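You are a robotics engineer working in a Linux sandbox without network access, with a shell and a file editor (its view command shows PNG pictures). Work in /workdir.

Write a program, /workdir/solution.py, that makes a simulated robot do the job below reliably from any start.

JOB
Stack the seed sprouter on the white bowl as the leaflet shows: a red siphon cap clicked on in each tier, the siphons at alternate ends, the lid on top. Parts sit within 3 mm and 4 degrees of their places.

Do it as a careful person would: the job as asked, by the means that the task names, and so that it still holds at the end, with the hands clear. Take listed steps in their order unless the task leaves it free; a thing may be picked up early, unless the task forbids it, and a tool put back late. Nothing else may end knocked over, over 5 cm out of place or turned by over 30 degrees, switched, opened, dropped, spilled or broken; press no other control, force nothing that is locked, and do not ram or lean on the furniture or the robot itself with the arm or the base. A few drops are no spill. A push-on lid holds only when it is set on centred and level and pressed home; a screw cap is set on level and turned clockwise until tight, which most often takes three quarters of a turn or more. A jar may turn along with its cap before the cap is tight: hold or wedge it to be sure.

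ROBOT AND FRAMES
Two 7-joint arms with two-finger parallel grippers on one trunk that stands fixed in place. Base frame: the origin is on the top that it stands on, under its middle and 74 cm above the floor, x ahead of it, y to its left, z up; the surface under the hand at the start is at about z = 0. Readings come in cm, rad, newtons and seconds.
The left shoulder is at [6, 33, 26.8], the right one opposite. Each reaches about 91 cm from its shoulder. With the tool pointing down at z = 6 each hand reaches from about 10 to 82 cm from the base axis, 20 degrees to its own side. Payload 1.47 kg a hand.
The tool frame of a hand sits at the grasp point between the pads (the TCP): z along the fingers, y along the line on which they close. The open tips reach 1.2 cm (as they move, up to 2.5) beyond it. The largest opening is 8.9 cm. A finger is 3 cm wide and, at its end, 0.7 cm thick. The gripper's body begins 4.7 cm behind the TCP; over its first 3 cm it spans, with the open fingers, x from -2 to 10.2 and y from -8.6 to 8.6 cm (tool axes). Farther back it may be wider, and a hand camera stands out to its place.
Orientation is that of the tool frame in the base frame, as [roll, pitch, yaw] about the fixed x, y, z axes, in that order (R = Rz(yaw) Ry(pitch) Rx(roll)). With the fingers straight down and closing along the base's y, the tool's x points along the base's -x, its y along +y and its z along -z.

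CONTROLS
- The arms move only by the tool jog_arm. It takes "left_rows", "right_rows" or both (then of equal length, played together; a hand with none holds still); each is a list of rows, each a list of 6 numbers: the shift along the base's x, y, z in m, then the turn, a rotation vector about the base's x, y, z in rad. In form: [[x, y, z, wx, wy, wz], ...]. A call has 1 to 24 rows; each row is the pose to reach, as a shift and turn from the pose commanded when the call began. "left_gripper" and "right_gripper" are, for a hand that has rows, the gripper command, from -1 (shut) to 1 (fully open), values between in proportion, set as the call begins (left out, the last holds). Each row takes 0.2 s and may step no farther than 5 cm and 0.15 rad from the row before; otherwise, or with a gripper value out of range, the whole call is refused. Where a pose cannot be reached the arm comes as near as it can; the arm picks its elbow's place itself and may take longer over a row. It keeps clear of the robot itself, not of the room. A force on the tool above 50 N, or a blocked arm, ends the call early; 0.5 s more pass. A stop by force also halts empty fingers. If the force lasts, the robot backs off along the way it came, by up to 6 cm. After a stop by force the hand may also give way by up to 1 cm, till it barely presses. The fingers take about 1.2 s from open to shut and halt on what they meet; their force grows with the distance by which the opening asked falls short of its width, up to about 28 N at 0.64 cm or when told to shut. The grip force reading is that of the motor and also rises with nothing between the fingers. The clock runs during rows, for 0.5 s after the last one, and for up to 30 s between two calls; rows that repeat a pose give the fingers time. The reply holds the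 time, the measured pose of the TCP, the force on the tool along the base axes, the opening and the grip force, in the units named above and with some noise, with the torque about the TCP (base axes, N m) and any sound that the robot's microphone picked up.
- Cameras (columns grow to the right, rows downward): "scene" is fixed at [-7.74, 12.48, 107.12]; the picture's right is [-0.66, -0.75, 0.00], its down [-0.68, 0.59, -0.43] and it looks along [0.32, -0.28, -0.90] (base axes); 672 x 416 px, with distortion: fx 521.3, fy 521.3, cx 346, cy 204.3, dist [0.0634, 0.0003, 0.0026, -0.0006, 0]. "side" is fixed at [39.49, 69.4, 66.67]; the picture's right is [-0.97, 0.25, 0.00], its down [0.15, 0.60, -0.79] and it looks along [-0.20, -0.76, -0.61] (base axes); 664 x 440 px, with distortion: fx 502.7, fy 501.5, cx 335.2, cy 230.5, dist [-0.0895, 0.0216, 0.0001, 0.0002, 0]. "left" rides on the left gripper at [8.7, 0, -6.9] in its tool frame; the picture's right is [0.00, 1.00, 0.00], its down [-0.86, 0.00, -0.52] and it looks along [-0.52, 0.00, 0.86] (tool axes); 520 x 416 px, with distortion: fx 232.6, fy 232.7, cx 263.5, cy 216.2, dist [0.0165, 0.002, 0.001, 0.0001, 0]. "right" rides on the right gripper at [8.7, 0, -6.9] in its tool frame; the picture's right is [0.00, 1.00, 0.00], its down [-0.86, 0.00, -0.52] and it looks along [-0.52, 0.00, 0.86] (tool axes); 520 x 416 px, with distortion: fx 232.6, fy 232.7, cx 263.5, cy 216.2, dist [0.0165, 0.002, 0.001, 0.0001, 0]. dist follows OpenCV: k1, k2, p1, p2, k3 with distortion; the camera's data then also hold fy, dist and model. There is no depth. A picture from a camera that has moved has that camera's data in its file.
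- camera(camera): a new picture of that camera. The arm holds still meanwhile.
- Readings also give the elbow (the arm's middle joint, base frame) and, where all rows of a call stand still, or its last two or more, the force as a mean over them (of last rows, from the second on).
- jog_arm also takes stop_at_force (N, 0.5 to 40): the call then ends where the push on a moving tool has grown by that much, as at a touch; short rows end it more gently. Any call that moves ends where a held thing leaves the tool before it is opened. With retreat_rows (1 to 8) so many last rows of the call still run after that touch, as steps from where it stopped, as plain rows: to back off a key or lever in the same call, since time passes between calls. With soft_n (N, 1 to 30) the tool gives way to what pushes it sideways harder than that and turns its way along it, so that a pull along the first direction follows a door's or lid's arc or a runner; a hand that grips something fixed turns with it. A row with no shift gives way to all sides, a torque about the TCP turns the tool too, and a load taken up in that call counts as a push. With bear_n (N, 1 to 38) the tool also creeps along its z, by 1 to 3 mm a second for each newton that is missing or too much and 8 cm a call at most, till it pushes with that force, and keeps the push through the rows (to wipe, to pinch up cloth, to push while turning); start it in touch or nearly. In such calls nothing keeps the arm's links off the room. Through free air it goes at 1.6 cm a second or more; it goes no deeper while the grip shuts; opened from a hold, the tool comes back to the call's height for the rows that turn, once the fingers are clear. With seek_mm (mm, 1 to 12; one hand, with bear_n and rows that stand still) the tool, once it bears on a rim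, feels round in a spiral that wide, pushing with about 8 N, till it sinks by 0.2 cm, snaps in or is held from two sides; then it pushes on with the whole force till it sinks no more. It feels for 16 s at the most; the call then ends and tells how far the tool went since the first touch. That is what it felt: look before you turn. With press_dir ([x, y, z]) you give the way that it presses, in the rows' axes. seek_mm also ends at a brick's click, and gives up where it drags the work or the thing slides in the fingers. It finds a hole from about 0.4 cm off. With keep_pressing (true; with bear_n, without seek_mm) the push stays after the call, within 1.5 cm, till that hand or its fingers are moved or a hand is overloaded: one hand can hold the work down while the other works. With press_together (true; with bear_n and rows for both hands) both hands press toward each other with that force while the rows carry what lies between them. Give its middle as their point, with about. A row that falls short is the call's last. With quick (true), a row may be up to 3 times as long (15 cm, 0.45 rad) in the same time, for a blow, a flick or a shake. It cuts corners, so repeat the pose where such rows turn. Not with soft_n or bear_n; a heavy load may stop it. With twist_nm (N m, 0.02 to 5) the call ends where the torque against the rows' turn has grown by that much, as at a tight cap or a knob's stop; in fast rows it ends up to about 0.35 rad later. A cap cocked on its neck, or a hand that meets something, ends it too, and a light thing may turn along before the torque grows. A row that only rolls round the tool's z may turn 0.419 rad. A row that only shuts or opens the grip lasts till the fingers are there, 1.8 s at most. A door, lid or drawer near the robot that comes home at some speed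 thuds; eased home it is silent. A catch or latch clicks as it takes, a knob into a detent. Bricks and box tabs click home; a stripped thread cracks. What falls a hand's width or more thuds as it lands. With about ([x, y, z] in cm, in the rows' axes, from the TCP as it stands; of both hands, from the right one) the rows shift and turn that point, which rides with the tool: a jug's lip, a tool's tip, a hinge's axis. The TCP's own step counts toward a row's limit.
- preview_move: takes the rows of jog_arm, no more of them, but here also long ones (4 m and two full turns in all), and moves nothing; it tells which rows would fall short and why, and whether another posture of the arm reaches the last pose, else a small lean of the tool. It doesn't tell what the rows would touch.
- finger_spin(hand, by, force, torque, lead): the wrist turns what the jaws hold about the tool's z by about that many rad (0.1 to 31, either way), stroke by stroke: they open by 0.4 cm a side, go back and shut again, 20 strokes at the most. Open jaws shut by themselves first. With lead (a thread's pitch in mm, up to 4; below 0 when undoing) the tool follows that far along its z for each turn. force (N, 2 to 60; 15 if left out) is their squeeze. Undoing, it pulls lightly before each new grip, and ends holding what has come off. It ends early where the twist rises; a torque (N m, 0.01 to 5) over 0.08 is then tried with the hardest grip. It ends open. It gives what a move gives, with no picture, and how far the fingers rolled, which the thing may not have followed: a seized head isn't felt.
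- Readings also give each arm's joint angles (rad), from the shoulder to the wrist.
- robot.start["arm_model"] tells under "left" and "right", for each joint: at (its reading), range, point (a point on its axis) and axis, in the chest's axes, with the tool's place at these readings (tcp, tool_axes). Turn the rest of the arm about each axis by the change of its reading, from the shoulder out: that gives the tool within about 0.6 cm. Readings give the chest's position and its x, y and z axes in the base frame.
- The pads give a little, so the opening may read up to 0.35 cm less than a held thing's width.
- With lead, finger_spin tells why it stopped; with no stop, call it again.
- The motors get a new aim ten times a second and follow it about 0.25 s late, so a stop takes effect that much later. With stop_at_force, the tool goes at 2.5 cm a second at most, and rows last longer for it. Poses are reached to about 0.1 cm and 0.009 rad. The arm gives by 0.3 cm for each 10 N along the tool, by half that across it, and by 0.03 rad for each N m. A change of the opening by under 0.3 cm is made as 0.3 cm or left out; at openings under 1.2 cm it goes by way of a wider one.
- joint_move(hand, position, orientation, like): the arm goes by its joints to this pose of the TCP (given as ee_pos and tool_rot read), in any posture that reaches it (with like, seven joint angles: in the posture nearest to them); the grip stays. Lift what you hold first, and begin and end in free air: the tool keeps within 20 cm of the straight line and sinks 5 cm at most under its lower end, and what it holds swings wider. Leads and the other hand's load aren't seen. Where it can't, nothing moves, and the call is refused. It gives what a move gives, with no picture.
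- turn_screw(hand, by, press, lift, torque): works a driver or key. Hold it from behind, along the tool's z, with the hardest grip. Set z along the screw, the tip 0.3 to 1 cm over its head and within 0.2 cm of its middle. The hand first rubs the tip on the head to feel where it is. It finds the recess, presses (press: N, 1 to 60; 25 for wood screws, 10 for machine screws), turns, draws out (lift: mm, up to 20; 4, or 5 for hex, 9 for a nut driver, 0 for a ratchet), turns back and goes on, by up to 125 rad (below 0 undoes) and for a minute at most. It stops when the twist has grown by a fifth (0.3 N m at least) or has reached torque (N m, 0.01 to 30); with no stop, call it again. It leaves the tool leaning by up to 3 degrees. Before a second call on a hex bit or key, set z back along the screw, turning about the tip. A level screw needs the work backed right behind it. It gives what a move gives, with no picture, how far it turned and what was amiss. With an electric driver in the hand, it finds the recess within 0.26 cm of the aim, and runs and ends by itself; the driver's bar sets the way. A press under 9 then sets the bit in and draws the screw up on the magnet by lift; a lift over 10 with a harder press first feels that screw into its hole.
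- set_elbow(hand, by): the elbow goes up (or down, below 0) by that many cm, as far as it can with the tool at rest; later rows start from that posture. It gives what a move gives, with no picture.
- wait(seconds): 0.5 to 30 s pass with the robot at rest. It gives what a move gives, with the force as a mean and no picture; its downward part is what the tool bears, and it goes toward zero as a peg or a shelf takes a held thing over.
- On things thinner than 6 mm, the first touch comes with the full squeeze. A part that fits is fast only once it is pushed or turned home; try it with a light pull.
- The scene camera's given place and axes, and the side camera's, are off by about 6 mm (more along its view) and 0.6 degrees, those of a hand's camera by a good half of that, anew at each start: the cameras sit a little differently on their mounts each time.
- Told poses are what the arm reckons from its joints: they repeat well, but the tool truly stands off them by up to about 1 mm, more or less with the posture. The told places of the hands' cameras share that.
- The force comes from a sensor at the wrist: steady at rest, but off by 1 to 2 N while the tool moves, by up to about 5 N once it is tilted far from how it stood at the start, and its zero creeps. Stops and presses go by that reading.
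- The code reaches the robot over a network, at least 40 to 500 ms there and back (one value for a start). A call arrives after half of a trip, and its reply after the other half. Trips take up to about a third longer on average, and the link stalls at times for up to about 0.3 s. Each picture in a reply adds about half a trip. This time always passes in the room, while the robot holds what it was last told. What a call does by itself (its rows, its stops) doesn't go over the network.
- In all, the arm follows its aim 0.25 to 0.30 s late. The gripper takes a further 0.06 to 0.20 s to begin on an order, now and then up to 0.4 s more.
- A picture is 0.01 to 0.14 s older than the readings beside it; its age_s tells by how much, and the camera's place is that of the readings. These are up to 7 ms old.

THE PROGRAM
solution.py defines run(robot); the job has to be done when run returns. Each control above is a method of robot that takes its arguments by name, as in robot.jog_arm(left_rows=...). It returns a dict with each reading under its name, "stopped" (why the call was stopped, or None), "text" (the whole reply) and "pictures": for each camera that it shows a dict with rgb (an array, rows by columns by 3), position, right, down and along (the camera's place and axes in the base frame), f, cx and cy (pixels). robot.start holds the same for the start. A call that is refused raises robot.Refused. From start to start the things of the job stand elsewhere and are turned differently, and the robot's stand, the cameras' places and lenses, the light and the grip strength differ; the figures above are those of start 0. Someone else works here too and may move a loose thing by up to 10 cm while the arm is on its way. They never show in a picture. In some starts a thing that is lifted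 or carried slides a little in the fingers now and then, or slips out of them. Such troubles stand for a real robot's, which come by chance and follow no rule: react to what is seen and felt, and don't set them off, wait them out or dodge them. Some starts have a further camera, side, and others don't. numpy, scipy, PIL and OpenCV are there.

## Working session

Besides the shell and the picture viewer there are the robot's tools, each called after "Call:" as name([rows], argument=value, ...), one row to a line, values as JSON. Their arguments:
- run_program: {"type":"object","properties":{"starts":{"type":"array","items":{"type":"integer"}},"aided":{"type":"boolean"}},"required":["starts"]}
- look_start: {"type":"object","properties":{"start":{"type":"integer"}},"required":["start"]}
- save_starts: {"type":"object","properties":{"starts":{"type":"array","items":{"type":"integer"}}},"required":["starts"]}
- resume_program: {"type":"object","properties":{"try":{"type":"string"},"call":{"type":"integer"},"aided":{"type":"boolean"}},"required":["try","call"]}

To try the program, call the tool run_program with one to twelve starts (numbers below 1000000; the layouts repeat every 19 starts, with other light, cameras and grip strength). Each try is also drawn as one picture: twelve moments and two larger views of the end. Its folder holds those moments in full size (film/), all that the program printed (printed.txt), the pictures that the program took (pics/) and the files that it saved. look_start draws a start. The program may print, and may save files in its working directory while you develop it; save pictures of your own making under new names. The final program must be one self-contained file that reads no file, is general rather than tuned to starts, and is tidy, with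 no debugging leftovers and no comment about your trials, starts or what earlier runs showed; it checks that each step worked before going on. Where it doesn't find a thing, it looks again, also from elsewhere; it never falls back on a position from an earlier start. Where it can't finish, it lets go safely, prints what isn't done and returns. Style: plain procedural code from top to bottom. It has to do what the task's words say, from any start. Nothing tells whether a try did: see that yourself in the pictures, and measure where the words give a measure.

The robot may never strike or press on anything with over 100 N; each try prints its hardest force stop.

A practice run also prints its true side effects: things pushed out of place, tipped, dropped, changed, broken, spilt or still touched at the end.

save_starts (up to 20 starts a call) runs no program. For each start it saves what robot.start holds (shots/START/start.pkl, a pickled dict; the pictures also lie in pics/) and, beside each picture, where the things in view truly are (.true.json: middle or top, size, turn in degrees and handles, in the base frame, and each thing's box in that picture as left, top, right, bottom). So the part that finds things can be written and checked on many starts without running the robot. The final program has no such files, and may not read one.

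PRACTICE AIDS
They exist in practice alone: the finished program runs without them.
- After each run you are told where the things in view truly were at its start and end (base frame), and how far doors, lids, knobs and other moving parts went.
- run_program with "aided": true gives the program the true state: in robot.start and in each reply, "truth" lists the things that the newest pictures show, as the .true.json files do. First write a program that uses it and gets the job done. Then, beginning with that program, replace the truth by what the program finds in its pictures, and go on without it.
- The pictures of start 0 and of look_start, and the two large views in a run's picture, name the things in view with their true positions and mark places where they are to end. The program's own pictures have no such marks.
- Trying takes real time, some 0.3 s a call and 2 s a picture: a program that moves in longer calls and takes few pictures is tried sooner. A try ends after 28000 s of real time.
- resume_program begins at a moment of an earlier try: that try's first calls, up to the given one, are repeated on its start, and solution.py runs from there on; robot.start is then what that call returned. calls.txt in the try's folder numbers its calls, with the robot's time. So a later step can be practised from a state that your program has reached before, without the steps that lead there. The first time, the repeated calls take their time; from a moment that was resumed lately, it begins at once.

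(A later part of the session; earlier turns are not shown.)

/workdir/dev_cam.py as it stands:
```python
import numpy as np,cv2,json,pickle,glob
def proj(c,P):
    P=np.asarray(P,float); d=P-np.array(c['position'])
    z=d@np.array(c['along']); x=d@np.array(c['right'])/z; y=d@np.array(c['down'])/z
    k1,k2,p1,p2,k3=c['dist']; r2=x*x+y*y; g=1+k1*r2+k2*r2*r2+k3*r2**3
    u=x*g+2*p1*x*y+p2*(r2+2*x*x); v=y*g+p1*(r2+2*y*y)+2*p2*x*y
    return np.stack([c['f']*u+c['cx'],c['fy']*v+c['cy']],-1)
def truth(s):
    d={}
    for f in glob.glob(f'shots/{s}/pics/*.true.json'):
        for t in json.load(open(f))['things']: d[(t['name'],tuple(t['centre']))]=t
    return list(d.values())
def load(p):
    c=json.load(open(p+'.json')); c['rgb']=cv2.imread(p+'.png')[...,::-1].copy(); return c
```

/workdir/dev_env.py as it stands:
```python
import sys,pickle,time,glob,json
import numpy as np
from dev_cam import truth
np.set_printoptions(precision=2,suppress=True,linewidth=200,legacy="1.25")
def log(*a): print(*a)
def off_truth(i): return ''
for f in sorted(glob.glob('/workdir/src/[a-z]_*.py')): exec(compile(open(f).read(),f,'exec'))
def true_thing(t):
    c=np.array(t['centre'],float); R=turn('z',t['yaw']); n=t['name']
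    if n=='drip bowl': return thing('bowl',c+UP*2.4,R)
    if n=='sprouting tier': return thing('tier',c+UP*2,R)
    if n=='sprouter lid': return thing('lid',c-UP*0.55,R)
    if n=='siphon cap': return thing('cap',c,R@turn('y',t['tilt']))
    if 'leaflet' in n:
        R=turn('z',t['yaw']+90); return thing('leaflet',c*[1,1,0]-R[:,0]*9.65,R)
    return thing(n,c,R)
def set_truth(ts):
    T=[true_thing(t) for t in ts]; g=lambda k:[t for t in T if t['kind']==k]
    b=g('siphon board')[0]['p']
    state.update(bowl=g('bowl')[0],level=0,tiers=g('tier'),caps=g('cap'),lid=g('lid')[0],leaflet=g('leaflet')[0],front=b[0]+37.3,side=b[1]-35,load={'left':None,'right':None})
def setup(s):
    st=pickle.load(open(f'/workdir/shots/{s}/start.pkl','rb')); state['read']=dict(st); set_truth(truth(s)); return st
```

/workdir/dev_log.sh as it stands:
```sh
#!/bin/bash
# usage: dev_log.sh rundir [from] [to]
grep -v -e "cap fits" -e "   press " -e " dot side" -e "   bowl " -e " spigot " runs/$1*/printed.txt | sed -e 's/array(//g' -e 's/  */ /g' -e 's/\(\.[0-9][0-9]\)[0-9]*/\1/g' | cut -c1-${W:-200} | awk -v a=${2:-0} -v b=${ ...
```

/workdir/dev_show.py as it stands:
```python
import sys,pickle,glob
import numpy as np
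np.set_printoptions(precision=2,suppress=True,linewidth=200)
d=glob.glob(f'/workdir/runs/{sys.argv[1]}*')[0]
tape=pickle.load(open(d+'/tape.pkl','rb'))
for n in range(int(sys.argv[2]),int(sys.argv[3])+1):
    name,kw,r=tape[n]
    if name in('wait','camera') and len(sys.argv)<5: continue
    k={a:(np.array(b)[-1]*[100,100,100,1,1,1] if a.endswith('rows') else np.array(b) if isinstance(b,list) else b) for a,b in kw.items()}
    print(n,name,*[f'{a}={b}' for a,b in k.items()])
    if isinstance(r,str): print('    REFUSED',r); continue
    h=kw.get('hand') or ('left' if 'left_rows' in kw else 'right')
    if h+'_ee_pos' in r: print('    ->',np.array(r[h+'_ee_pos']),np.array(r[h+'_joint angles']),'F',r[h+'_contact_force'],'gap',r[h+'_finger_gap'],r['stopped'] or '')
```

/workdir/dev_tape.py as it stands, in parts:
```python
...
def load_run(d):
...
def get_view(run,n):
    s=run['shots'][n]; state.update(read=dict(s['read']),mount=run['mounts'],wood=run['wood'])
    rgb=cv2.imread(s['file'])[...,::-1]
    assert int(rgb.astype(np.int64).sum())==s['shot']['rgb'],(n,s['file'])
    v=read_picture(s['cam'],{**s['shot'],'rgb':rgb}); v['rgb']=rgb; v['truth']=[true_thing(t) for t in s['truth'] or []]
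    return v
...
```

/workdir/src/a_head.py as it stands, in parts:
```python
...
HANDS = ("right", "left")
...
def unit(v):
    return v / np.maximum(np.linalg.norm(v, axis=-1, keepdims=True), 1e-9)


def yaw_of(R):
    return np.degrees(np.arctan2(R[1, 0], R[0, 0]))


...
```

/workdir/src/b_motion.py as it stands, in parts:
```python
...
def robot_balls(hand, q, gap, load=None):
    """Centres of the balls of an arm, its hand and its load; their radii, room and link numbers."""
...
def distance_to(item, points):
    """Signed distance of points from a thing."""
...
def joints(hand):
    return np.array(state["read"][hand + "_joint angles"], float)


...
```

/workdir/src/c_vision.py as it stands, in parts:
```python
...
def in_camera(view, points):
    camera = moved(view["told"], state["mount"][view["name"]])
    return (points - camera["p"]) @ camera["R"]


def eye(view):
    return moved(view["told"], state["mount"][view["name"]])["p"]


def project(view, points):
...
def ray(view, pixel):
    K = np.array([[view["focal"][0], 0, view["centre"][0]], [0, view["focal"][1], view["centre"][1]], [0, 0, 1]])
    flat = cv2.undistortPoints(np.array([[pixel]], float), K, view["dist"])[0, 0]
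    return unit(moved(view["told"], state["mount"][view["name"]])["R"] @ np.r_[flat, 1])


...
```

View /tmp/018_start38.png

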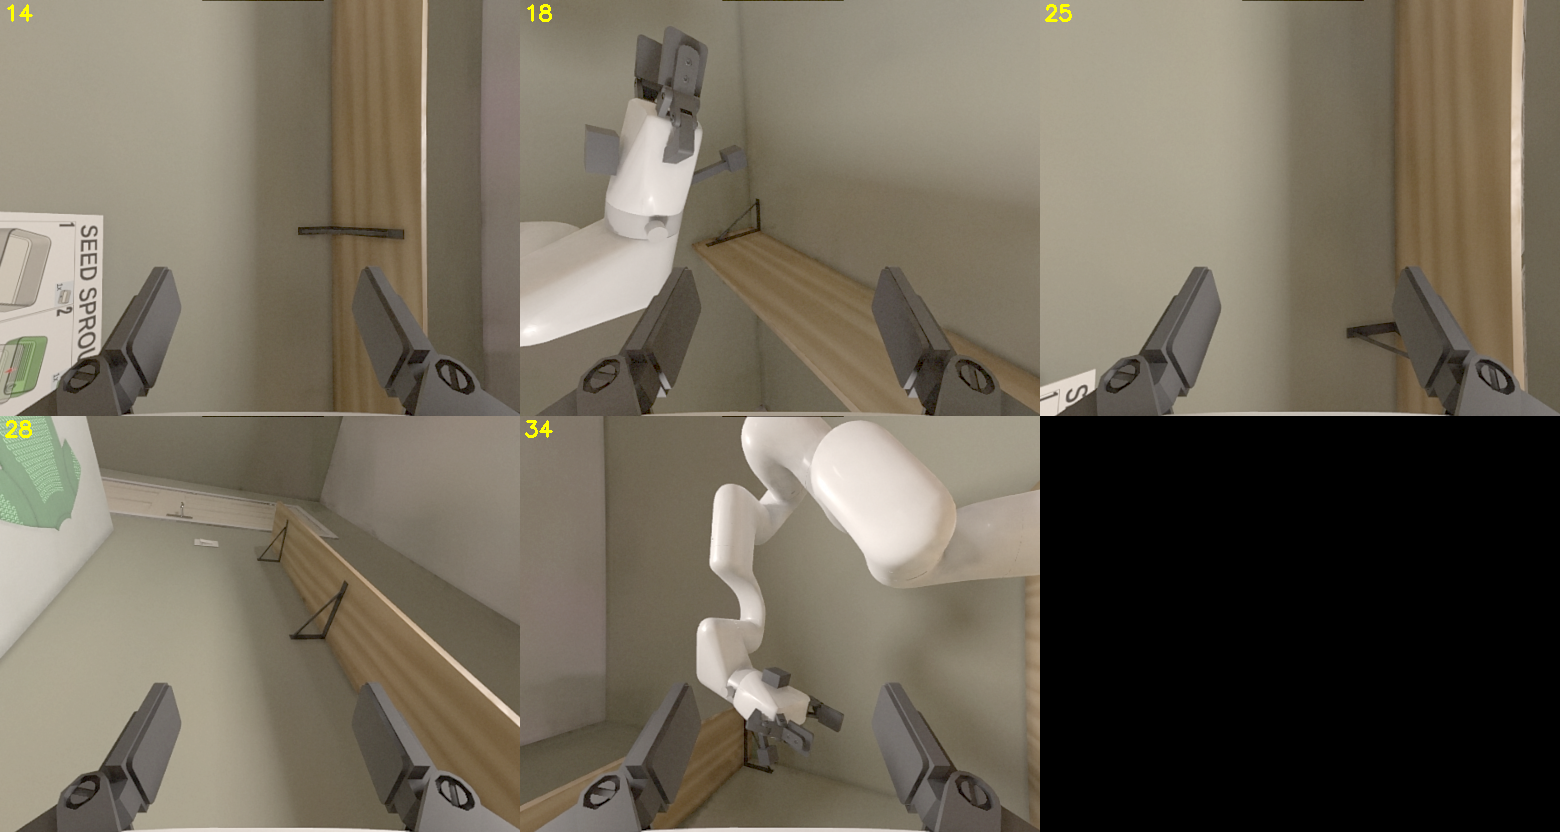

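View /tmp/018_start10.png

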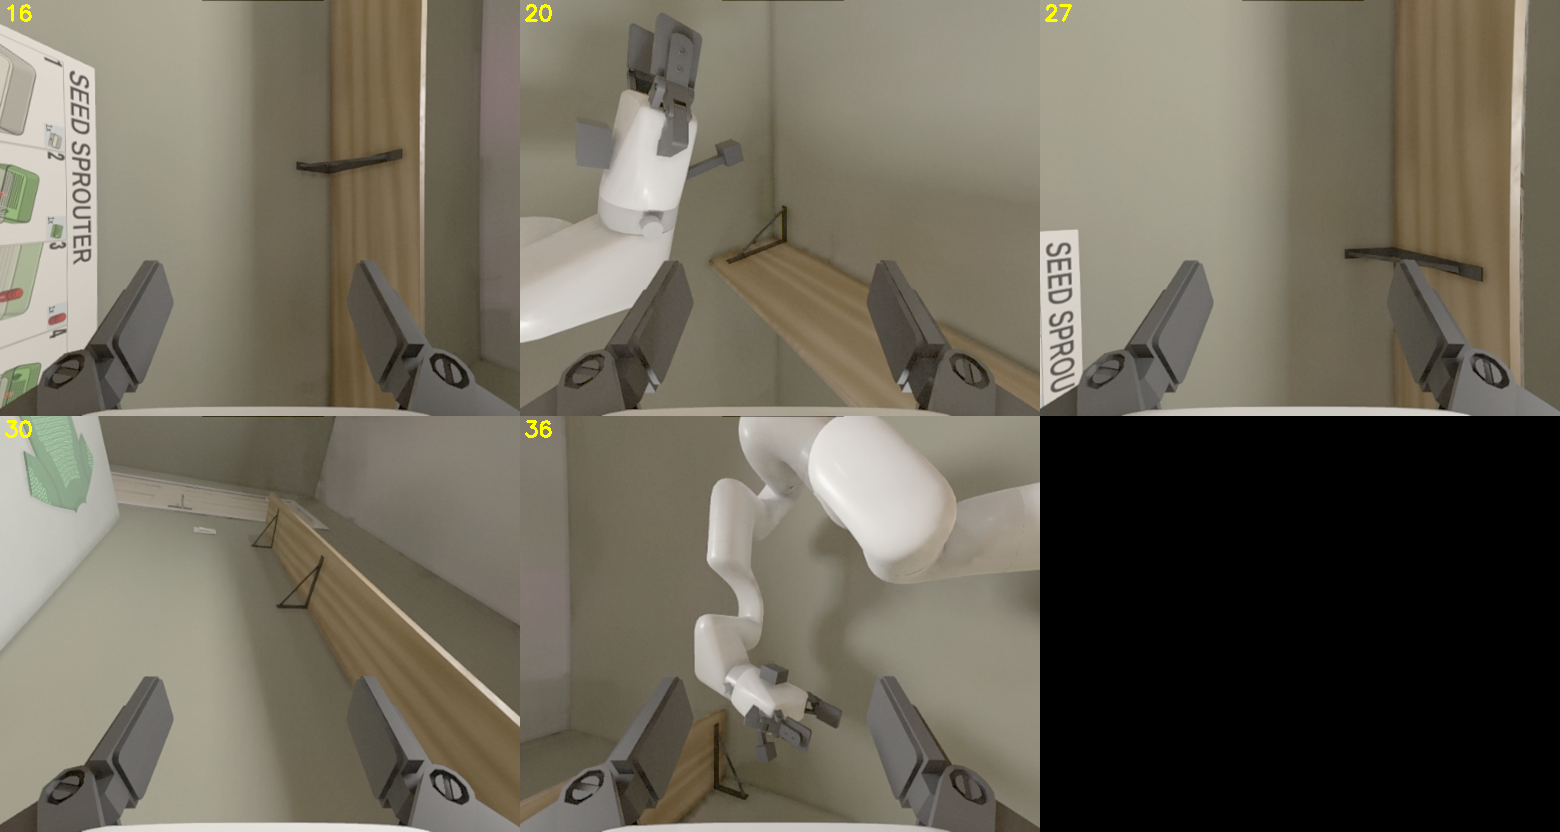

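```bash
cd /workdir && python - <<'E'
from dev_tape import *
def line2d(v,px):
    d=ray(v,px); return eye(v)[[0,2]],d[[0,2]]/np.linalg.norm(d[[0,2]])
def meet(a,b):
    t=np.linalg.solve(np.c_[a[1],-b[1]],b[0]-a[0]); return a[0]+t[0]*a[1]
for r,n1,n2,pts in (('018_start38',14,25,dict(junction=((332,200),(357,200)),front=((422,200),(471,200)),top=((427,200),(482,200)),bracket=((298,231),(307,331)))),
                 ('018_start10',16,27,dict(junction=((331,200),(355,200)),front=((420,200),(469,200)),top=((425,200),(481,200)),bracket=((297,166),(305,254)),bfront=((402,154),(443,273))))):
    run=load_run(r); a=get_view(run,n1); b=get_view(run,n2)
    for k,(p,q) in pts.items(): print(r,k,meet(line2d(a,p),line2d(b,q)))
# side wall: corner line in pic 18/20
for r,n,px in (('018_start38',18,(228,120)),('018_start10',20,(252,120))):
    run=load_run(r); v=get_view(run,n); d=ray(v,px); e=eye(v)
    for xw in (63,64,65): print(r,'corner at x',xw,e+d*(xw-e[0])/d[0])
q=np.array([2.06,-0.66,0.14,2.99,-0.52,1.25,2.53]); c,r,_,l=robot_balls('right',q,8.9); print('min y',(c[0,:,1]-r).min(),l[(c[0,:,1]-r).argmin()], c[0,(c[0,:,1]-r).argmin()])
q=np.array([0.351, -0.314, 0.003, 1.637, 0.003, 1.712, 0.396]); c,r,_,l=robot_balls('left',q,8.9); print(np.c_[c[0],r,l][17:28])
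E
grep -h "survey" runs/017_start10/printed.txt | sed 's/.*bowl//' | head -2;  W=200 ./dev_log.sh 016_start5 25 48; python dev_show.py 016_start5 34 47
```

```text
018_start38 junction [65.61 77.76]
018_start38 front [41.99 75.09]
018_start38 top [42.01 76.81]
018_start38 bracket [64.97 65.61]
018_start10 junction [64.6  76.26]
018_start10 front [42.41 75.18]
018_start10 top [42.75 77.56]
018_start10 bracket [64.26 64.69]
018_start10 bfront [45.97 75.93]
018_start38 corner at x 63 [ 63.   -64.55  41.59]
018_start38 corner at x 64 [ 64.   -66.16  41.5 ]
018_start38 corner at x 65 [ 65.   -67.77  41.41]
018_start10 corner at x 63 [ 63.   -52.9   42.18]
018_start10 corner at x 64 [ 64.   -54.21  42.1 ]
018_start10 corner at x 65 [ 65.   -55.51  42.03]
min y -50.576333376470004 2 [ 11.87 -45.58  53.13]
[[17.9  28.56 68.52  4.2   4.  ]
 [23.49 29.69 69.74  3.6   4.  ]
 [29.43 31.76 70.96  3.4   4.  ]
 [33.97 30.08 72.19  4.    4.  ]
 [31.54 23.52 72.2   4.2   5.  ]
 [38.33 21.01 75.99  4.6   5.  ]
 [39.03 20.74 69.03  4.2   5.  ]
 [39.44 20.58 64.86  4.4   7.  ]
 [49.5  20.66 57.61  2.    7.  ]
 [45.98 20.61 59.67  1.2   7.  ]
 [40.21 22.25 56.32  3.3   7.  ]]
 [24.   5.7  4.8] -52.5 65.0
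 [23.76  5.08  4.81] -52.5 65.0
[27 53s] left 0 30 left hand would fall short: row 2, 3, 4, 5, 6, 7, 8, 9, 10, 11, 12, 13, 14, 15, 16, 17, 18, 19, 20, 21, 22, 23, 24 (row 2: the arm would meet the other arm; short by 1.0 cm and 0.0 
[28 54s] -> [ 27.41 -35.09 12.04] 0.28 [ 1.4 0.93 0.03 1.04 -0.6 1.15 1.66] other 2.5 (22, 5) self 24.2 (10, 0) None [-0.5 0.6 0.4] clock: 54.0|left_ee_pos: [27.41, -35.09, 12.04]|left_tool_rot: [3.13
[29 55s] no left 0 45
[35 64s] right 0 0 right hand would fall short: row 13, 14, 15, 16, 17, 18, 19, 20, 21, 22, 23, 24 (row 13: the arm would meet the robot's body; short by 0.8 cm and 0.0 rad; no clear posture reaches t
[36 64s] STOPPED jog_arm stopped in row 10 (right hand): the arm was blocked (forearm on something outside); the commanded pose is now the measured one
[36 67s] -> [ 21.06 -35.31 11.92] 0.65 [ 0.22 -1.42 -0.49 3.17 -0.49 1.4 0.24] other 41.2 (6, 6) self 3.5 (9, 0) stopped in row 10 (right hand): the arm was blocked (forearm on something outside); the
[37 67s] STOPPED jog_arm stopped in row 2 (right hand): the arm was blocked (forearm on something outside); the commanded pose is now the measured one
[38 68s] STOPPED joint_move stopped (right hand): the arm was blocked; the commanded pose is now the measured one
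[38 70s] OFF POSTURE right [-0.09 -0.81 0. 3.02 0. 0.94 -1.66] [ 0.22 -1.41 -0.5 3.17 -0.5 1.38 0.23]
[38 70s] no right 90 0
[40 73s] right 180 0 right hand would fall short: row 6, 7, 8, 9, 10, 11, 12, 13, 14, 15, 16, 17, 18, 19, 20, 21, 22, 23, 24 (row 6: the arm would meet the robot's body; short by 0.4 cm and 0.0 rad; n
[41 75s] -> [ 23.61 -34.97 11.98] 0.25 [-0.37 -1.17 0.34 3.13 0.34 1.18 2.77] other 37.6 (8, 8) self 1.7 (4, 8) None [-0.2 0.2 -0.3] clock: 75.1|left_ee_pos: [26.76, 32.98, 54.3]|left_tool_rot: [3.14,
[44 78s] right -90 0 right hand would fall short: row 11, 12, 13, 14, 15, 16, 17, 18, 19, 20, 21, 22, 23, 24 (row 11: the arm would meet the robot's body; short by 0.7 cm and 0.0 rad; no clear posture
[45 78s] STOPPED jog_arm stopped in row 10 (right hand): the arm was blocked (forearm on something outside); the commanded pose is now the measured one
[45 81s] -> [ 21.07 -35.48 11.8 ] 0.73 [ 0.22 -1.44 -0.5 3.17 -0.51 1.41 1.82] other 41.2 (6, 6) self 3.4 (9, 0) stopped in row 10 (right hand): the arm was blocked (forearm on something outside); the
[46 81s] STOPPED jog_arm stopped in row 2 (right hand): the arm was blocked (forearm on something outside); the commanded pose is now the measured one
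[46 82s] no right 180 -30
[46 82s] no right 0 30
[46 82s] no right 0 45
34 joint_move hand=right position=[ 28. -35.  12.] like=[-0.09 -0.81  0.    3.02  0.    0.94 -0.09] orientation=[-3.14  0.    0.  ]
    -> [ 28.01 -35.04  12.  ] [-0.08 -0.82 -0.01  3.02 -0.01  0.93 -0.08] F [0.0, -0.1, 0.0] gap 3.25 
35 preview_move right_rows=[-19.2   0.    0.    0.    0.    0. ]
36 jog_arm right_rows=[-19.2   0.    0.    0.    0.    0. ]
    -> [ 21.06 -35.31  11.92] [ 0.22 -1.42 -0.49  3.17 -0.49  1.4   0.24] F [0.5, -0.2, 0.1] gap 3.25 stopped in row 10 (right hand): the arm was blocked (forearm on something outside); the commanded pose is now the measured one
37 jog_arm right_rows=[ 6.94  0.31  0.08 -0.   -0.    0.01]
    -> [ 21.19 -35.21  11.79] [ 0.22 -1.41 -0.5   3.17 -0.49  1.39  0.25] F [-0.1, 0.1, -0.1] gap 3.25 stopped in row 2 (right hand): the arm was blocked (forearm on something outside); the commanded pose is now the measured one
38 joint_move hand=right position=[ 28. -35.  12.] like=[-0.09 -0.81  0.    3.02  0.    0.94 -1.66] orientation=[-3.14 -0.    1.57]
    -> [ 21.27 -35.22  11.76] [ 0.22 -1.41 -0.5   3.17 -0.5   1.38  0.23] F [-0.1, 0.1, 0.0] gap 3.25 stopped (right hand): the arm was blocked; the commanded pose is now the measured one
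39 joint_move hand=right position=[ 28. -35.  12.] like=[-0.41 -0.86  0.38  3.01  0.35  0.98  2.79] orientation=[ 3.14  0.   -3.14]
    -> [ 27.95 -34.97  12.01] [-0.42 -0.87  0.39  3.01  0.36  0.98  2.78] F [-0.3, 0.1, 0.1] gap 3.25 
40 preview_move right_rows=[-19.2   0.    0.    0.    0.    0. ]
41 jog_arm right_rows=[-19.2   0.    0.    0.    0.    0. ]
    -> [ 23.61 -34.97  11.98] [-0.37 -1.17  0.34  3.13  0.34  1.18  2.77] F [-0.2, 0.2, -0.3] gap 3.25 
42 jog_arm right_rows=[ 4.39 -0.03  0.02 -0.    0.   -0.  ]
    -> [ 28.02 -35.02  12.03] [-0.43 -0.85  0.4   3.    0.35  0.99  2.78] F [-0.3, -0.4, -0.1] gap 3.25 
43 joint_move hand=right position=[ 28. -35.  12.] like=[-0.09 -0.81  0.    3.02  0.    0.94  1.48] orientation=[ 3.14  0.   -1.57]
    -> [ 28.02 -34.99  12.  ] [-0.12 -0.81  0.03  3.02  0.03  0.94  1.45] F [0.2, 0.1, -0.3] gap 3.25 
44 preview_move right_rows=[-19.2   0.    0.    0.    0.    0. ]
45 jog_arm right_rows=[-19.2   0.    0.    0.    0.    0. ]
    -> [ 21.07 -35.48  11.8 ] [ 0.22 -1.44 -0.5   3.17 -0.51  1.41  1.82] F [-0.2, 0.1, -0.1] gap 3.25 stopped in row 10 (right hand): the arm was blocked (forearm on something outside); the commanded pose is now the measured one
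46 jog_arm right_rows=[6.93 0.48 0.2  0.   0.   0.01]
    -> [ 21.29 -35.47  11.79] [ 0.22 -1.42 -0.5   3.17 -0.51  1.39  1.83] F [-0.2, 0.1, 0.0] gap 3.25 stopped in row 2 (right hand): the arm was blocked (forearm on something outside); the commanded pose is now the measured oneTraceback (most recent call last):
  File "/workdir/dev_show.py", line 7, in <module>
    name,kw,r=tape[n]
              ~~~~^^^
IndexError: list index out of range
```

```bash
cd /workdir && python - <<'E'
from dev_tape import *
for s in range(19):
    T=truth(s); b=[t for t in T if t['name']=='siphon board'][0]['centre']; l=true_thing([t for t in T if 'leaflet' in t['name']][0]); bo=[t for t in T if t['name']=='drip bowl'][0]['centre']
    print(s,'board',b,'wall y',round(b[1]-35.3,1),'leaflet',l['p'],round(yaw_of(l['R'])),'bowl',bo)
for nm,q in (('10',[2.06,-0.66,0.14,2.99,-0.52,1.25,2.53]),('5',[0.22,-1.42,-0.49,3.17,-0.49,1.4,0.24])):
    c,r,_,l=robot_balls('right',np.array(q),8.9); print(nm); print(np.c_[c[0],r,l,c[0,:,1]-r][5:18])
t=pickle.load(open('/workdir/runs/017_start10/tape.pkl','rb'))
print(t[306][2]['text']); print(t[305][2]['text'])
E
cat shots/10/pics/000_side.json shots/10/pics/000_scene.json; ls shots/5/pics; cat shots/5/pics/000_scene.json shots/5/pics/000_side.json
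```

```text
0 board [26.9, -34.4, 0.5] wall y -69.7 leaflet [42.26 -9.49  0.  ] -3 bowl [23.4, -9.1, 2.4]
1 board [31.9, -19.4, 0.5] wall y -54.7 leaflet [48.16  2.16  0.  ] 2 bowl [32.2, 5.1, 2.4]
2 board [36.9, -29.4, 0.5] wall y -64.7 leaflet [52.36 -8.34  0.  ] 2 bowl [40.4, -4.9, 2.4]
3 board [36.9, -29.4, 0.5] wall y -64.7 leaflet [53.15 -2.1   0.  ] 0 bowl [38.8, -7.0, 2.4]
4 board [36.9, -19.4, 0.5] wall y -54.7 leaflet [52.86 13.44  0.  ] -2 bowl [33.4, 5.2, 2.4]
5 board [36.9, -19.4, 0.5] wall y -54.7 leaflet [53.55  1.17  0.  ] -1 bowl [36.8, 4.9, 2.4]
6 board [36.6, -29.2, 0.5] wall y -64.5 leaflet [52.56 -0.19  0.  ] -3 bowl [33.2, -3.4, 2.4]
7 board [37.1, -29.0, 0.5] wall y -64.3 leaflet [53.05  0.7   0.  ] 0 bowl [34.5, -4.8, 2.4]
8 board [27.0, -13.7, 0.5] wall y -49.0 leaflet [41.36 12.04  0.  ] -2 bowl [26.4, 11.2, 2.4]
9 board [36.9, -29.4, 0.5] wall y -64.7 leaflet [51.66 -8.54  0.  ] 2 bowl [33.0, -4.8, 2.4]
10 board [26.7, -19.1, 0.5] wall y -54.4 leaflet [41.76  6.49  0.  ] 3 bowl [23.8, 5.0, 2.4]
11 board [28.0, -14.3, 0.5] wall y -49.6 leaflet [40.05 21.4   0.  ] 0 bowl [25.6, 9.7, 2.4]
12 board [31.9, -24.4, 0.5] wall y -59.7 leaflet [46.75  0.1   0.  ] 0 bowl [32.6, 0.1, 2.4]
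13 board [36.9, -19.4, 0.5] wall y -54.7 leaflet [52.76 -0.01  0.  ] 3 bowl [35.5, 3.7, 2.4]
14 board [31.9, -29.4, 0.5] wall y -64.7 leaflet [46.35 -4.6   0.  ] 0 bowl [27.2, -4.8, 2.4]
15 board [30.4, -19.8, 0.5] wall y -55.1 leaflet [48.15  3.43  0.  ] 1 bowl [29.4, 4.6, 2.4]
16 board [37.8, -26.5, 0.5] wall y -61.8 leaflet [52.25 -0.8   0.  ] 0 bowl [35.8, -2.3, 2.4]
17 board [32.2, -23.3, 0.5] wall y -58.6 leaflet [47.85  4.8   0.  ] 0 bowl [34.1, 2.1, 2.4]
18 board [26.9, -19.4, 0.5] wall y -54.7 leaflet [42.95  9.9   0.  ] 0 bowl [24.8, 7.6, 2.4]
10
[[  6.   -33.    26.8    5.     0.   -38.  ]
 [ -0.62 -36.52  26.8    5.     1.   -41.52]
 [  1.11 -39.77  31.54   4.6    1.   -44.37]
 [  2.84 -43.02  36.28   5.     1.   -48.02]
 [  9.46 -39.49  36.28   5.     1.   -44.49]
 [ 11.19 -42.74  41.02   4.6    1.   -47.34]
 [ 11.73 -44.36  46.42   5.     2.   -49.36]
 [ 11.87 -45.58  53.13   5.     2.   -50.58]
 [ 18.03 -41.36  53.78   4.8    3.   -46.16]
 [ 11.83 -32.32  54.01   4.8    3.   -37.12]
 [  5.57 -36.39  53.2    4.8    3.   -41.19]
 [  3.42 -32.61  49.06   4.2    3.   -36.81]
 [  1.53 -29.31  45.44   4.2    4.   -33.51]]
5
[[  6.   -33.    26.8    5.     0.   -38.  ]
 [  4.36 -25.68  26.8    5.     1.   -30.68]
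 [ -1.43 -26.98  27.7    4.6    1.   -31.58]
 [ -7.21 -28.27  28.6    5.     1.   -33.27]
 [ -5.58 -35.59  28.6    5.     1.   -40.59]
 [-11.37 -36.88  29.5    4.6    1.   -41.48]
 [-16.02 -38.89  32.04   5.     2.   -43.89]
 [-21.05 -41.58  35.78   5.     2.   -46.58]
 [-20.12 -48.15  32.29   4.8    3.   -52.95]
 [-10.69 -49.67  37.66   4.8    3.   -54.47]
 [-11.38 -43.04  41.11   4.8    3.   -47.84]
 [ -5.63 -41.68  40.06   4.2    3.   -45.88]
 [ -0.6  -40.48  39.14   4.2    4.   -44.68]]
clock: 447.8
left_ee_pos: [26.76, 32.92, 54.24]
left_tool_rot: [3.14, -0.14, 0.0]
left_contact_force: [0.4, -0.6, -0.4]
left_ft_torque: [0.1, 0.04, 0.01]
left_finger_gap: 8.83
left_grasp_force: 0.0
left_joint angles: [-0.016, -0.7, 0.005, 1.7, 0.007, 2.002, -0.007]
left_elbow: [-8.81, 32.71, 52.61]
right_ee_pos: [7.37, -14.44, 12.38]
right_tool_rot: [-3.038, -0.688, -0.124]
right_contact_force: [-0.2, 0.6, 0.1]
right_ft_torque: [-0.08, -0.01, -0.06]
right_finger_gap: 8.88
right_grasp_force: 0.1
right_joint angles: [2.061, -0.66, 0.145, 2.993, -0.517, 1.246, 2.527]
right_elbow: [11.81, -45.59, 53.19]
the right upper arm leant on something, up to 51 N
chest position: [0.0, 0.01, 26.8]
chest axes: [[1.0, 0.0, 0.0], [0.0, 1.0, 0.0], [0.0, 0.0, 1.0]]
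hardest press of base, trunk or arm so far: 49 N
stops so far: 1
stopped (right hand): the arm was blocked (upper arm on something outside); the commanded pose is now the measured one
clock: 445.4
left_ee_pos: [26.76, 32.92, 54.24]
left_tool_rot: [3.14, -0.14, 0.0]
left_contact_force: [0.4, -0.8, -0.5]
left_ft_torque: [0.13, 0.04, 0.02]
left_finger_gap: 8.83
left_grasp_force: 0.0
left_joint angles: [-0.016, -0.7, 0.005, 1.7, 0.007, 2.002, -0.007]
left_elbow: [-8.81, 32.71, 52.61]
right_ee_pos: [19.18, -12.07, 14.38]
right_tool_rot: [-2.801, -0.988, -0.416]
right_contact_force: [0.0, 0.6, 0.1]
right_ft_torque: [-0.06, 0.02, -0.05]
right_finger_gap: 8.88
right_grasp_force: 0.1
right_joint angles: [1.461, -0.555, 0.408, 3.018, -0.876, 1.143, 2.606]
right_elbow: [2.72, -44.1, 54.22]
chest position: [0.0, 0.01, 26.8]
chest axes: [[1.0, 0.0, 0.0], [0.0, 1.0, 0.0], [0.0, 0.0, 1.0]]
{"position": [-33.24, 43.85, 82.95], "right": [-0.6567, -0.7541, 0.0], "down": [-0.5315, 0.4629, -0.7094], "along": [0.535, -0.4659, -0.7048], "f": 552.3, "cx": 335.2, "cy": 230.5, "fy": 551.0, "dist": [-0.0895, 0.0216, 0.0001, 0.0002, 0], "model": "radial", "age_s": 0.049}{"position": [1.87, -1.97, 110.06], "right": [0.0223, -0.9998, 0.0], "down": [-0.9878, -0.0221, -0.1545], "along": [0.1544, 0.0035, -0.988], "f": 555.9, "cx": 346.0, "cy": 204.3, "fy": 555.9, "dist": [0.0634, 0.0003, 0.0026, -0.0006, 0], "model": "radial", "age_s": 0.09}000_left.json
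000_left.png
000_left.true.json
000_right.json
000_right.png
000_right.true.json
000_scene.json
000_scene.png
000_scene.true.json
000_side.json
000_side.png
000_side.true.json
{"position": [1.34, -11.23, 107.04], "right": [0.4254, -0.905, 0.0], "down": [-0.8541, -0.4015, -0.3305], "along": [0.2991, 0.1406, -0.9438], "f": 471.5, "cx": 346.0, "cy": 204.3, "fy": 471.6, "dist": [0.0634, 0.0003, 0.0026, -0.0006, 0], "model": "radial", "age_s": 0.1}{"position": [-3.32, 74.84, 69.66], "right": [-0.8047, -0.5937, 0.0], "down": [-0.3749, 0.5082, -0.7754], "along": [0.4603, -0.6239, -0.6315], "f": 567.4, "cx": 335.2, "cy": 230.5, "fy": 566.0, "dist": [-0.0895, 0.0216, 0.0001, 0.0002, 0], "model": "radial", "age_s": 0.109}
```

```bash
cd /workdir && python - <<'E'
from dev_env import *
ims=[]
for s,c in ((15,'scene'),(15,'side'),(0,'side'),(10,'side'),(29,'scene'),(19,'side')):
    st=pickle.load(open(f'shots/{s}/start.pkl','rb'))
    if c not in st['pictures']: continue
    sh=st['pictures'][c]; im=np.ascontiguousarray(sh['rgb'][...,::-1]); im=cv2.resize(im,None,fx=1.2,fy=1.2)
    K=np.array([[sh['f'],0,sh['cx']],[0,sh['fy'],sh['cy']],[0,0,1]]); Rc=np.array([sh['right'],sh['down'],sh['along']])
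    for h in HANDS:
        C,r,_,l=robot_balls(h,np.array(st[h+'_joint angles']),8.9)
        for p,rr,ll in zip(C[0],r,l):
            if ll>5 or ll==0: continue
            v=Rc@(p-sh['position'])
            if v[2]<5: continue
            px=cv2.projectPoints(v[None],np.zeros(3),np.zeros(3),K,np.array(sh['dist'],float))[0][0,0]*1.2
            if np.abs(px).max()<3000: cv2.circle(im,tuple(int(x) for x in px),int(1.2*sh['f']*rr/v[2]),[(0,0,0),(0,0,255),(255,0,0),(0,160,0),(0,200,255),(255,0,255)][ll],1,cv2.LINE_AA)
    ims.append(im[:495,:790])
ims+= [0*ims[0]]*6
cv2.imwrite('/tmp/a.png',np.vstack([np.hstack(ims[i:i+2]) for i in (0,2,4)]))
E
```

```text
(no output)
```

View /tmp/a.png

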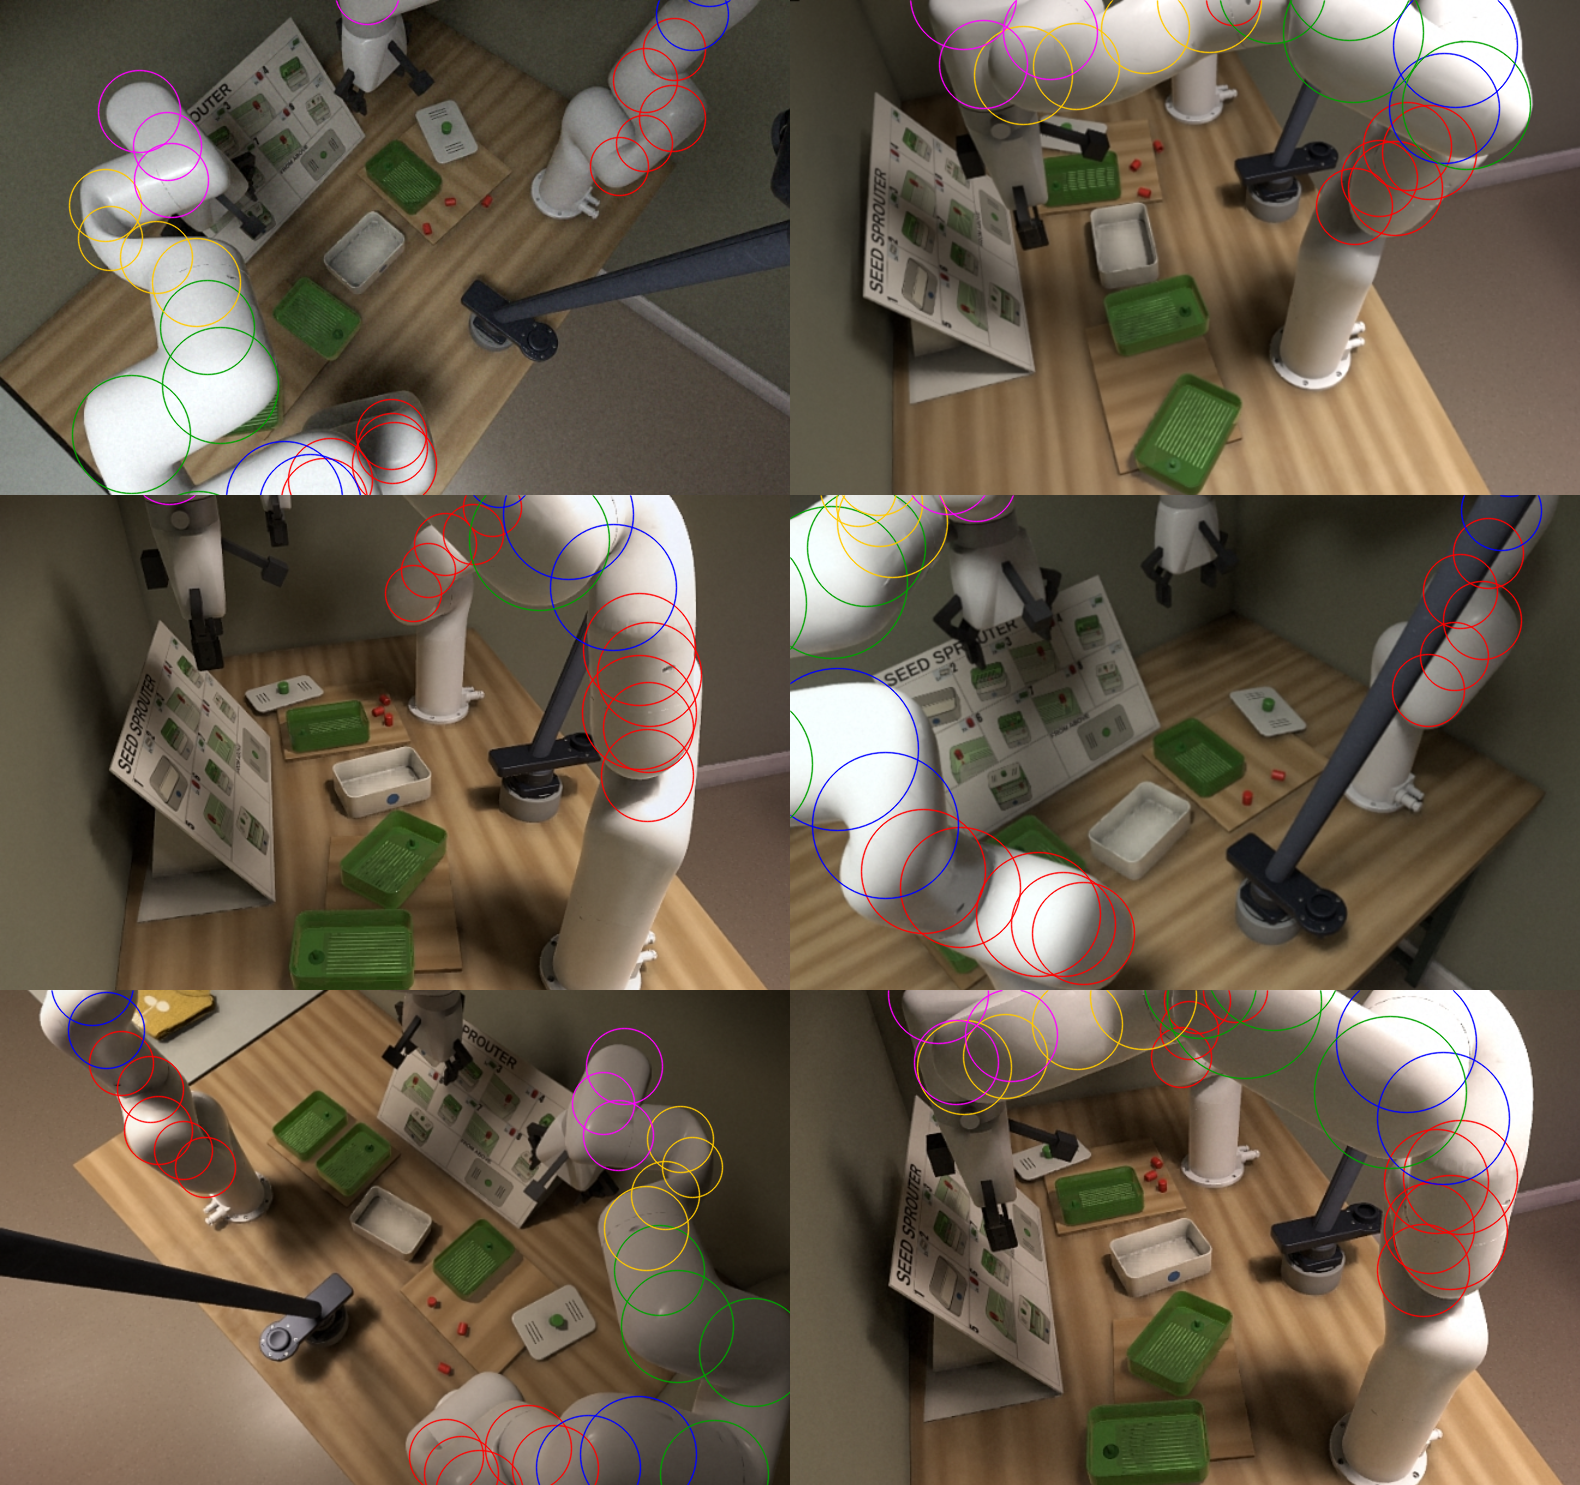

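```bash
cd /workdir && cat > dev_balls.py <<'E'
from dev_tape import *
import dev_env
def over(v,hand,S=2):
    im=cv2.resize(np.ascontiguousarray(v['rgb'][...,::-1]),None,fx=S,fy=S,interpolation=cv2.INTER_CUBIC)
    C,r,_,l=robot_balls(hand,joints(hand),8.9)
    for p,rr,ll in zip(C[0],r,l):
        if ll>5: continue
        d=p-eye(v); n=np.linalg.norm(d); a=unit(np.cross(d,[0.1,0.2,1])); b=unit(np.cross(d,a)); t=np.linspace(0,6.29,40)[:,None]
        ring=p-d/n*rr*rr/n+rr*np.sqrt(max(1-rr*rr/n/n,0))*(a*np.cos(t)+b*np.sin(t))
        if in_camera(v,ring)[:,2].min()<1: continue
        cv2.polylines(im,[(project(v,ring)*S).astype(np.int32)],False,[(0,0,0),(0,0,255),(255,0,0),(0,160,0),(0,200,255),(255,0,255)][ll],1,cv2.LINE_AA)
    return im
if __name__=='__main__':
    run=load_run('018_start10')
    cv2.imwrite('/tmp/a.png',np.hstack([over(get_view(run,36),'right'),over(get_view(run,20),'right')]))
E
python dev_balls.py
```

```text
(no output)
```

View /tmp/a.png

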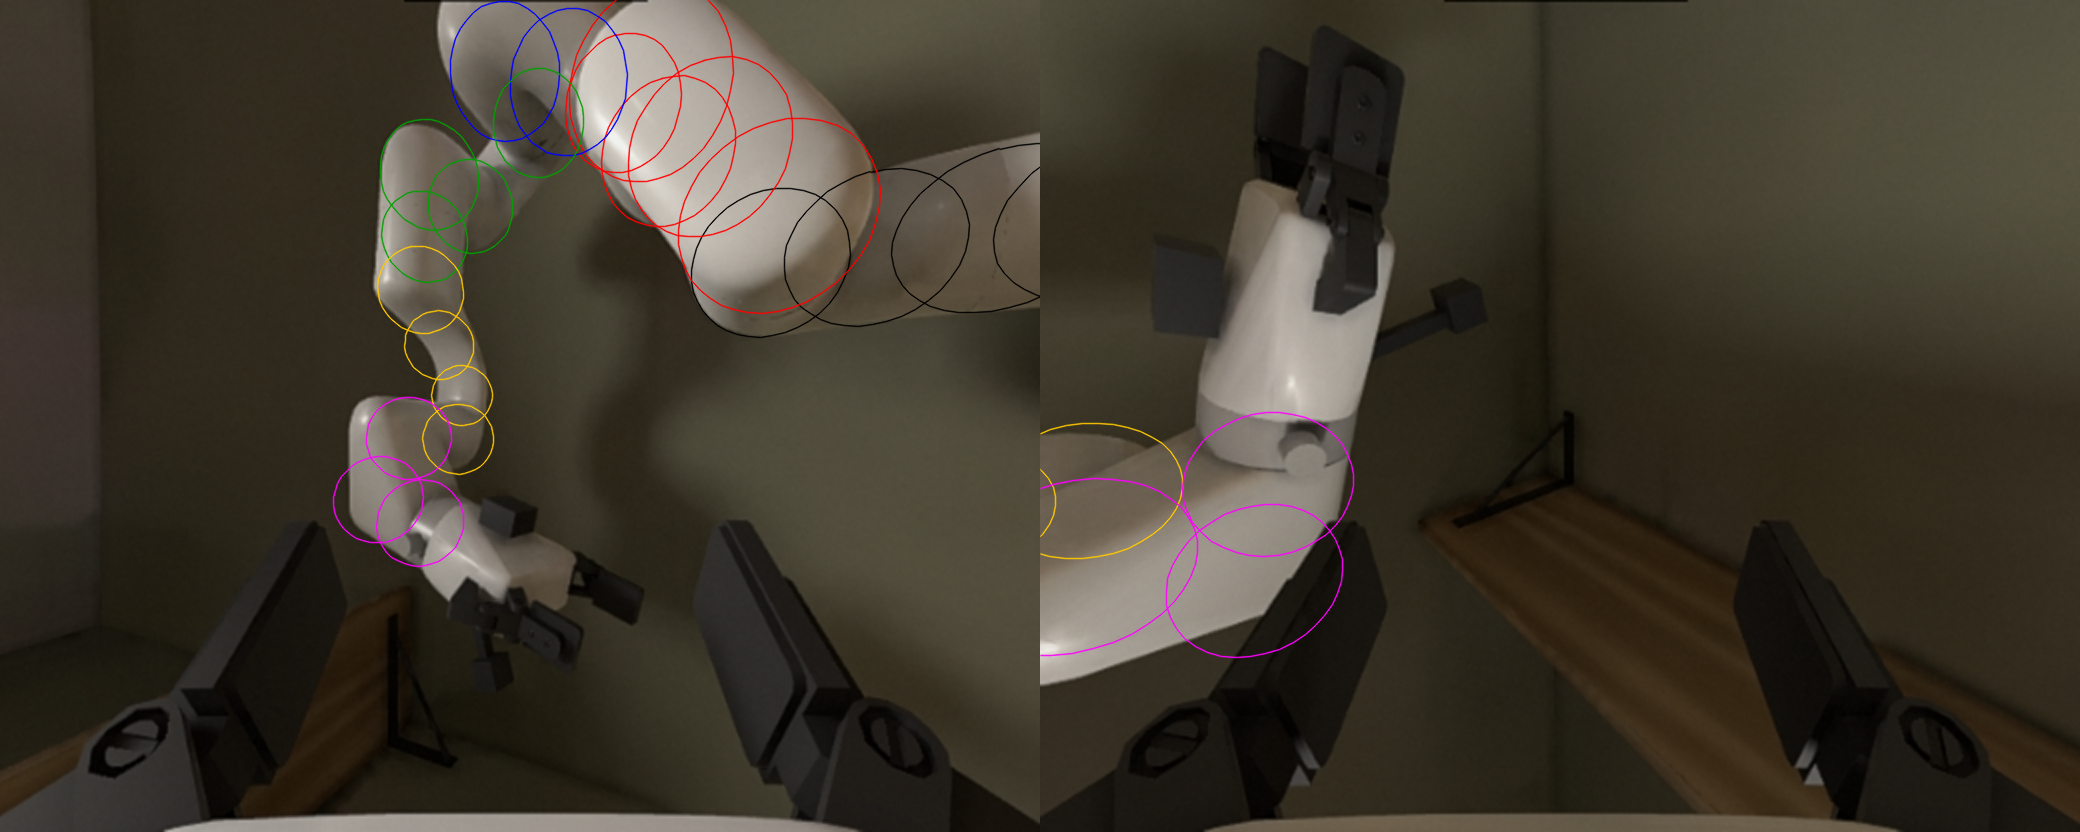

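```bash
cd /workdir && python - <<'E'
from dev_tape import *
def line2d(v,px):
    d=ray(v,px); return eye(v)[[0,2]],d[[0,2]]/np.linalg.norm(d[[0,2]])
for r,n,px,x0 in (('018_start38',14,(103,216),42.26),('018_start10',16,(95,68),41.76),('018_start10',27,(38,231),41.76)):
    run=load_run(r); v=get_view(run,n); d=ray(v,px); e=eye(v)
    print(r,e,d)
run=load_run('018_start10'); a=get_view(run,16); b=get_view(run,27)
ds=[ray(a,(95,68)),ray(b,(38,231))]; es=[eye(a),eye(b)]
A=[np.eye(3)-np.outer(d,d) for d in ds]; p=np.linalg.solve(sum(A),sum(M@e for M,e in zip(A,es)))
l=true_thing([t for t in truth(10) if 'leaflet' in t['name']][0]); print('top corner',p,'in leaflet frame',(p-l['p'])@l['R'])
def sheet(points,l):
    v=(points-l['p'])@l['R']; ramp=(v[...,2]*13.4-v[...,0]*26.5)/np.hypot(13.4,26.5)
    return np.maximum(np.maximum(ramp,v[...,2]-26.5),np.abs(v[...,1])-21)
for r,s,a,b in (('017_start10',10,313,326),('017_start38',38,512,524)):
    l=true_thing([t for t in truth(s) if 'leaflet' in t['name']][0])
    t=pickle.load(open(f'runs/{r}/tape.pkl','rb')); prev=None
    for n in range(a,b):
        name,kw,rep=t[n]
        if isinstance(rep,str) or name=='camera': continue
        if prev and name=='joint_move':
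            h=kw['hand']; line=np.linspace(prev[h+'_joint angles'],rep[h+'_joint angles'],40)
            c,rad,_,lk=robot_balls(h,line,8.9); d=sheet(c,l)-rad; i,j=np.unravel_index(d.argmin(),d.shape)
            print(r,n,h,'min',d.min().round(1),'link',lk[j],c[i,j],'old',(distance_to(l,c)-rad).min().round(1))
        prev=rep
E
```

```text
018_start38 [20.    9.92 29.96] [ 1.    0.   -0.08]
018_start10 [19.99  9.95 30.02] [ 0.88  0.46 -0.09]
018_start10 [21.99 30.09 45.01] [ 0.88 -0.05 -0.48]
top corner [55.43 28.3  26.53] in leaflet frame [14.79 21.06 26.53]
017_start10 316 right min 19.8 link 7 [ 41.43 -19.05  44.97] old 23.4
017_start10 317 right min 23.8 link 7 [ 38.94 -30.3   47.8 ] old 23.4
017_start10 318 left min 23.5 link 7 [24.91 44.45 23.48] old 20.6
017_start10 321 left min 15.4 link 7 [44.94 45.12 35.61] old 14.4
017_start10 324 left min -1.4 link 7 [54.32 27.91 26.41] old 1.3
017_start38 514 left min 10.3 link 7 [44.21  5.72 29.26] old 13.4
017_start38 517 left min 25.0 link 7 [ 26.71 -14.76  29.37] old 23.9
017_start38 518 left min -1.2 link 7 [50.11 -8.48 17.26] old 0.9
017_start38 519 left min -1.2 link 7 [50.11 -8.48 17.26] old 0.9
017_start38 522 left min 11.8 link 7 [ 35.31 -28.02  15.18] old 12.4
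017_start38 523 left min 5.9 link 7 [ 48.88 -10.86  30.71] old 9.6
```

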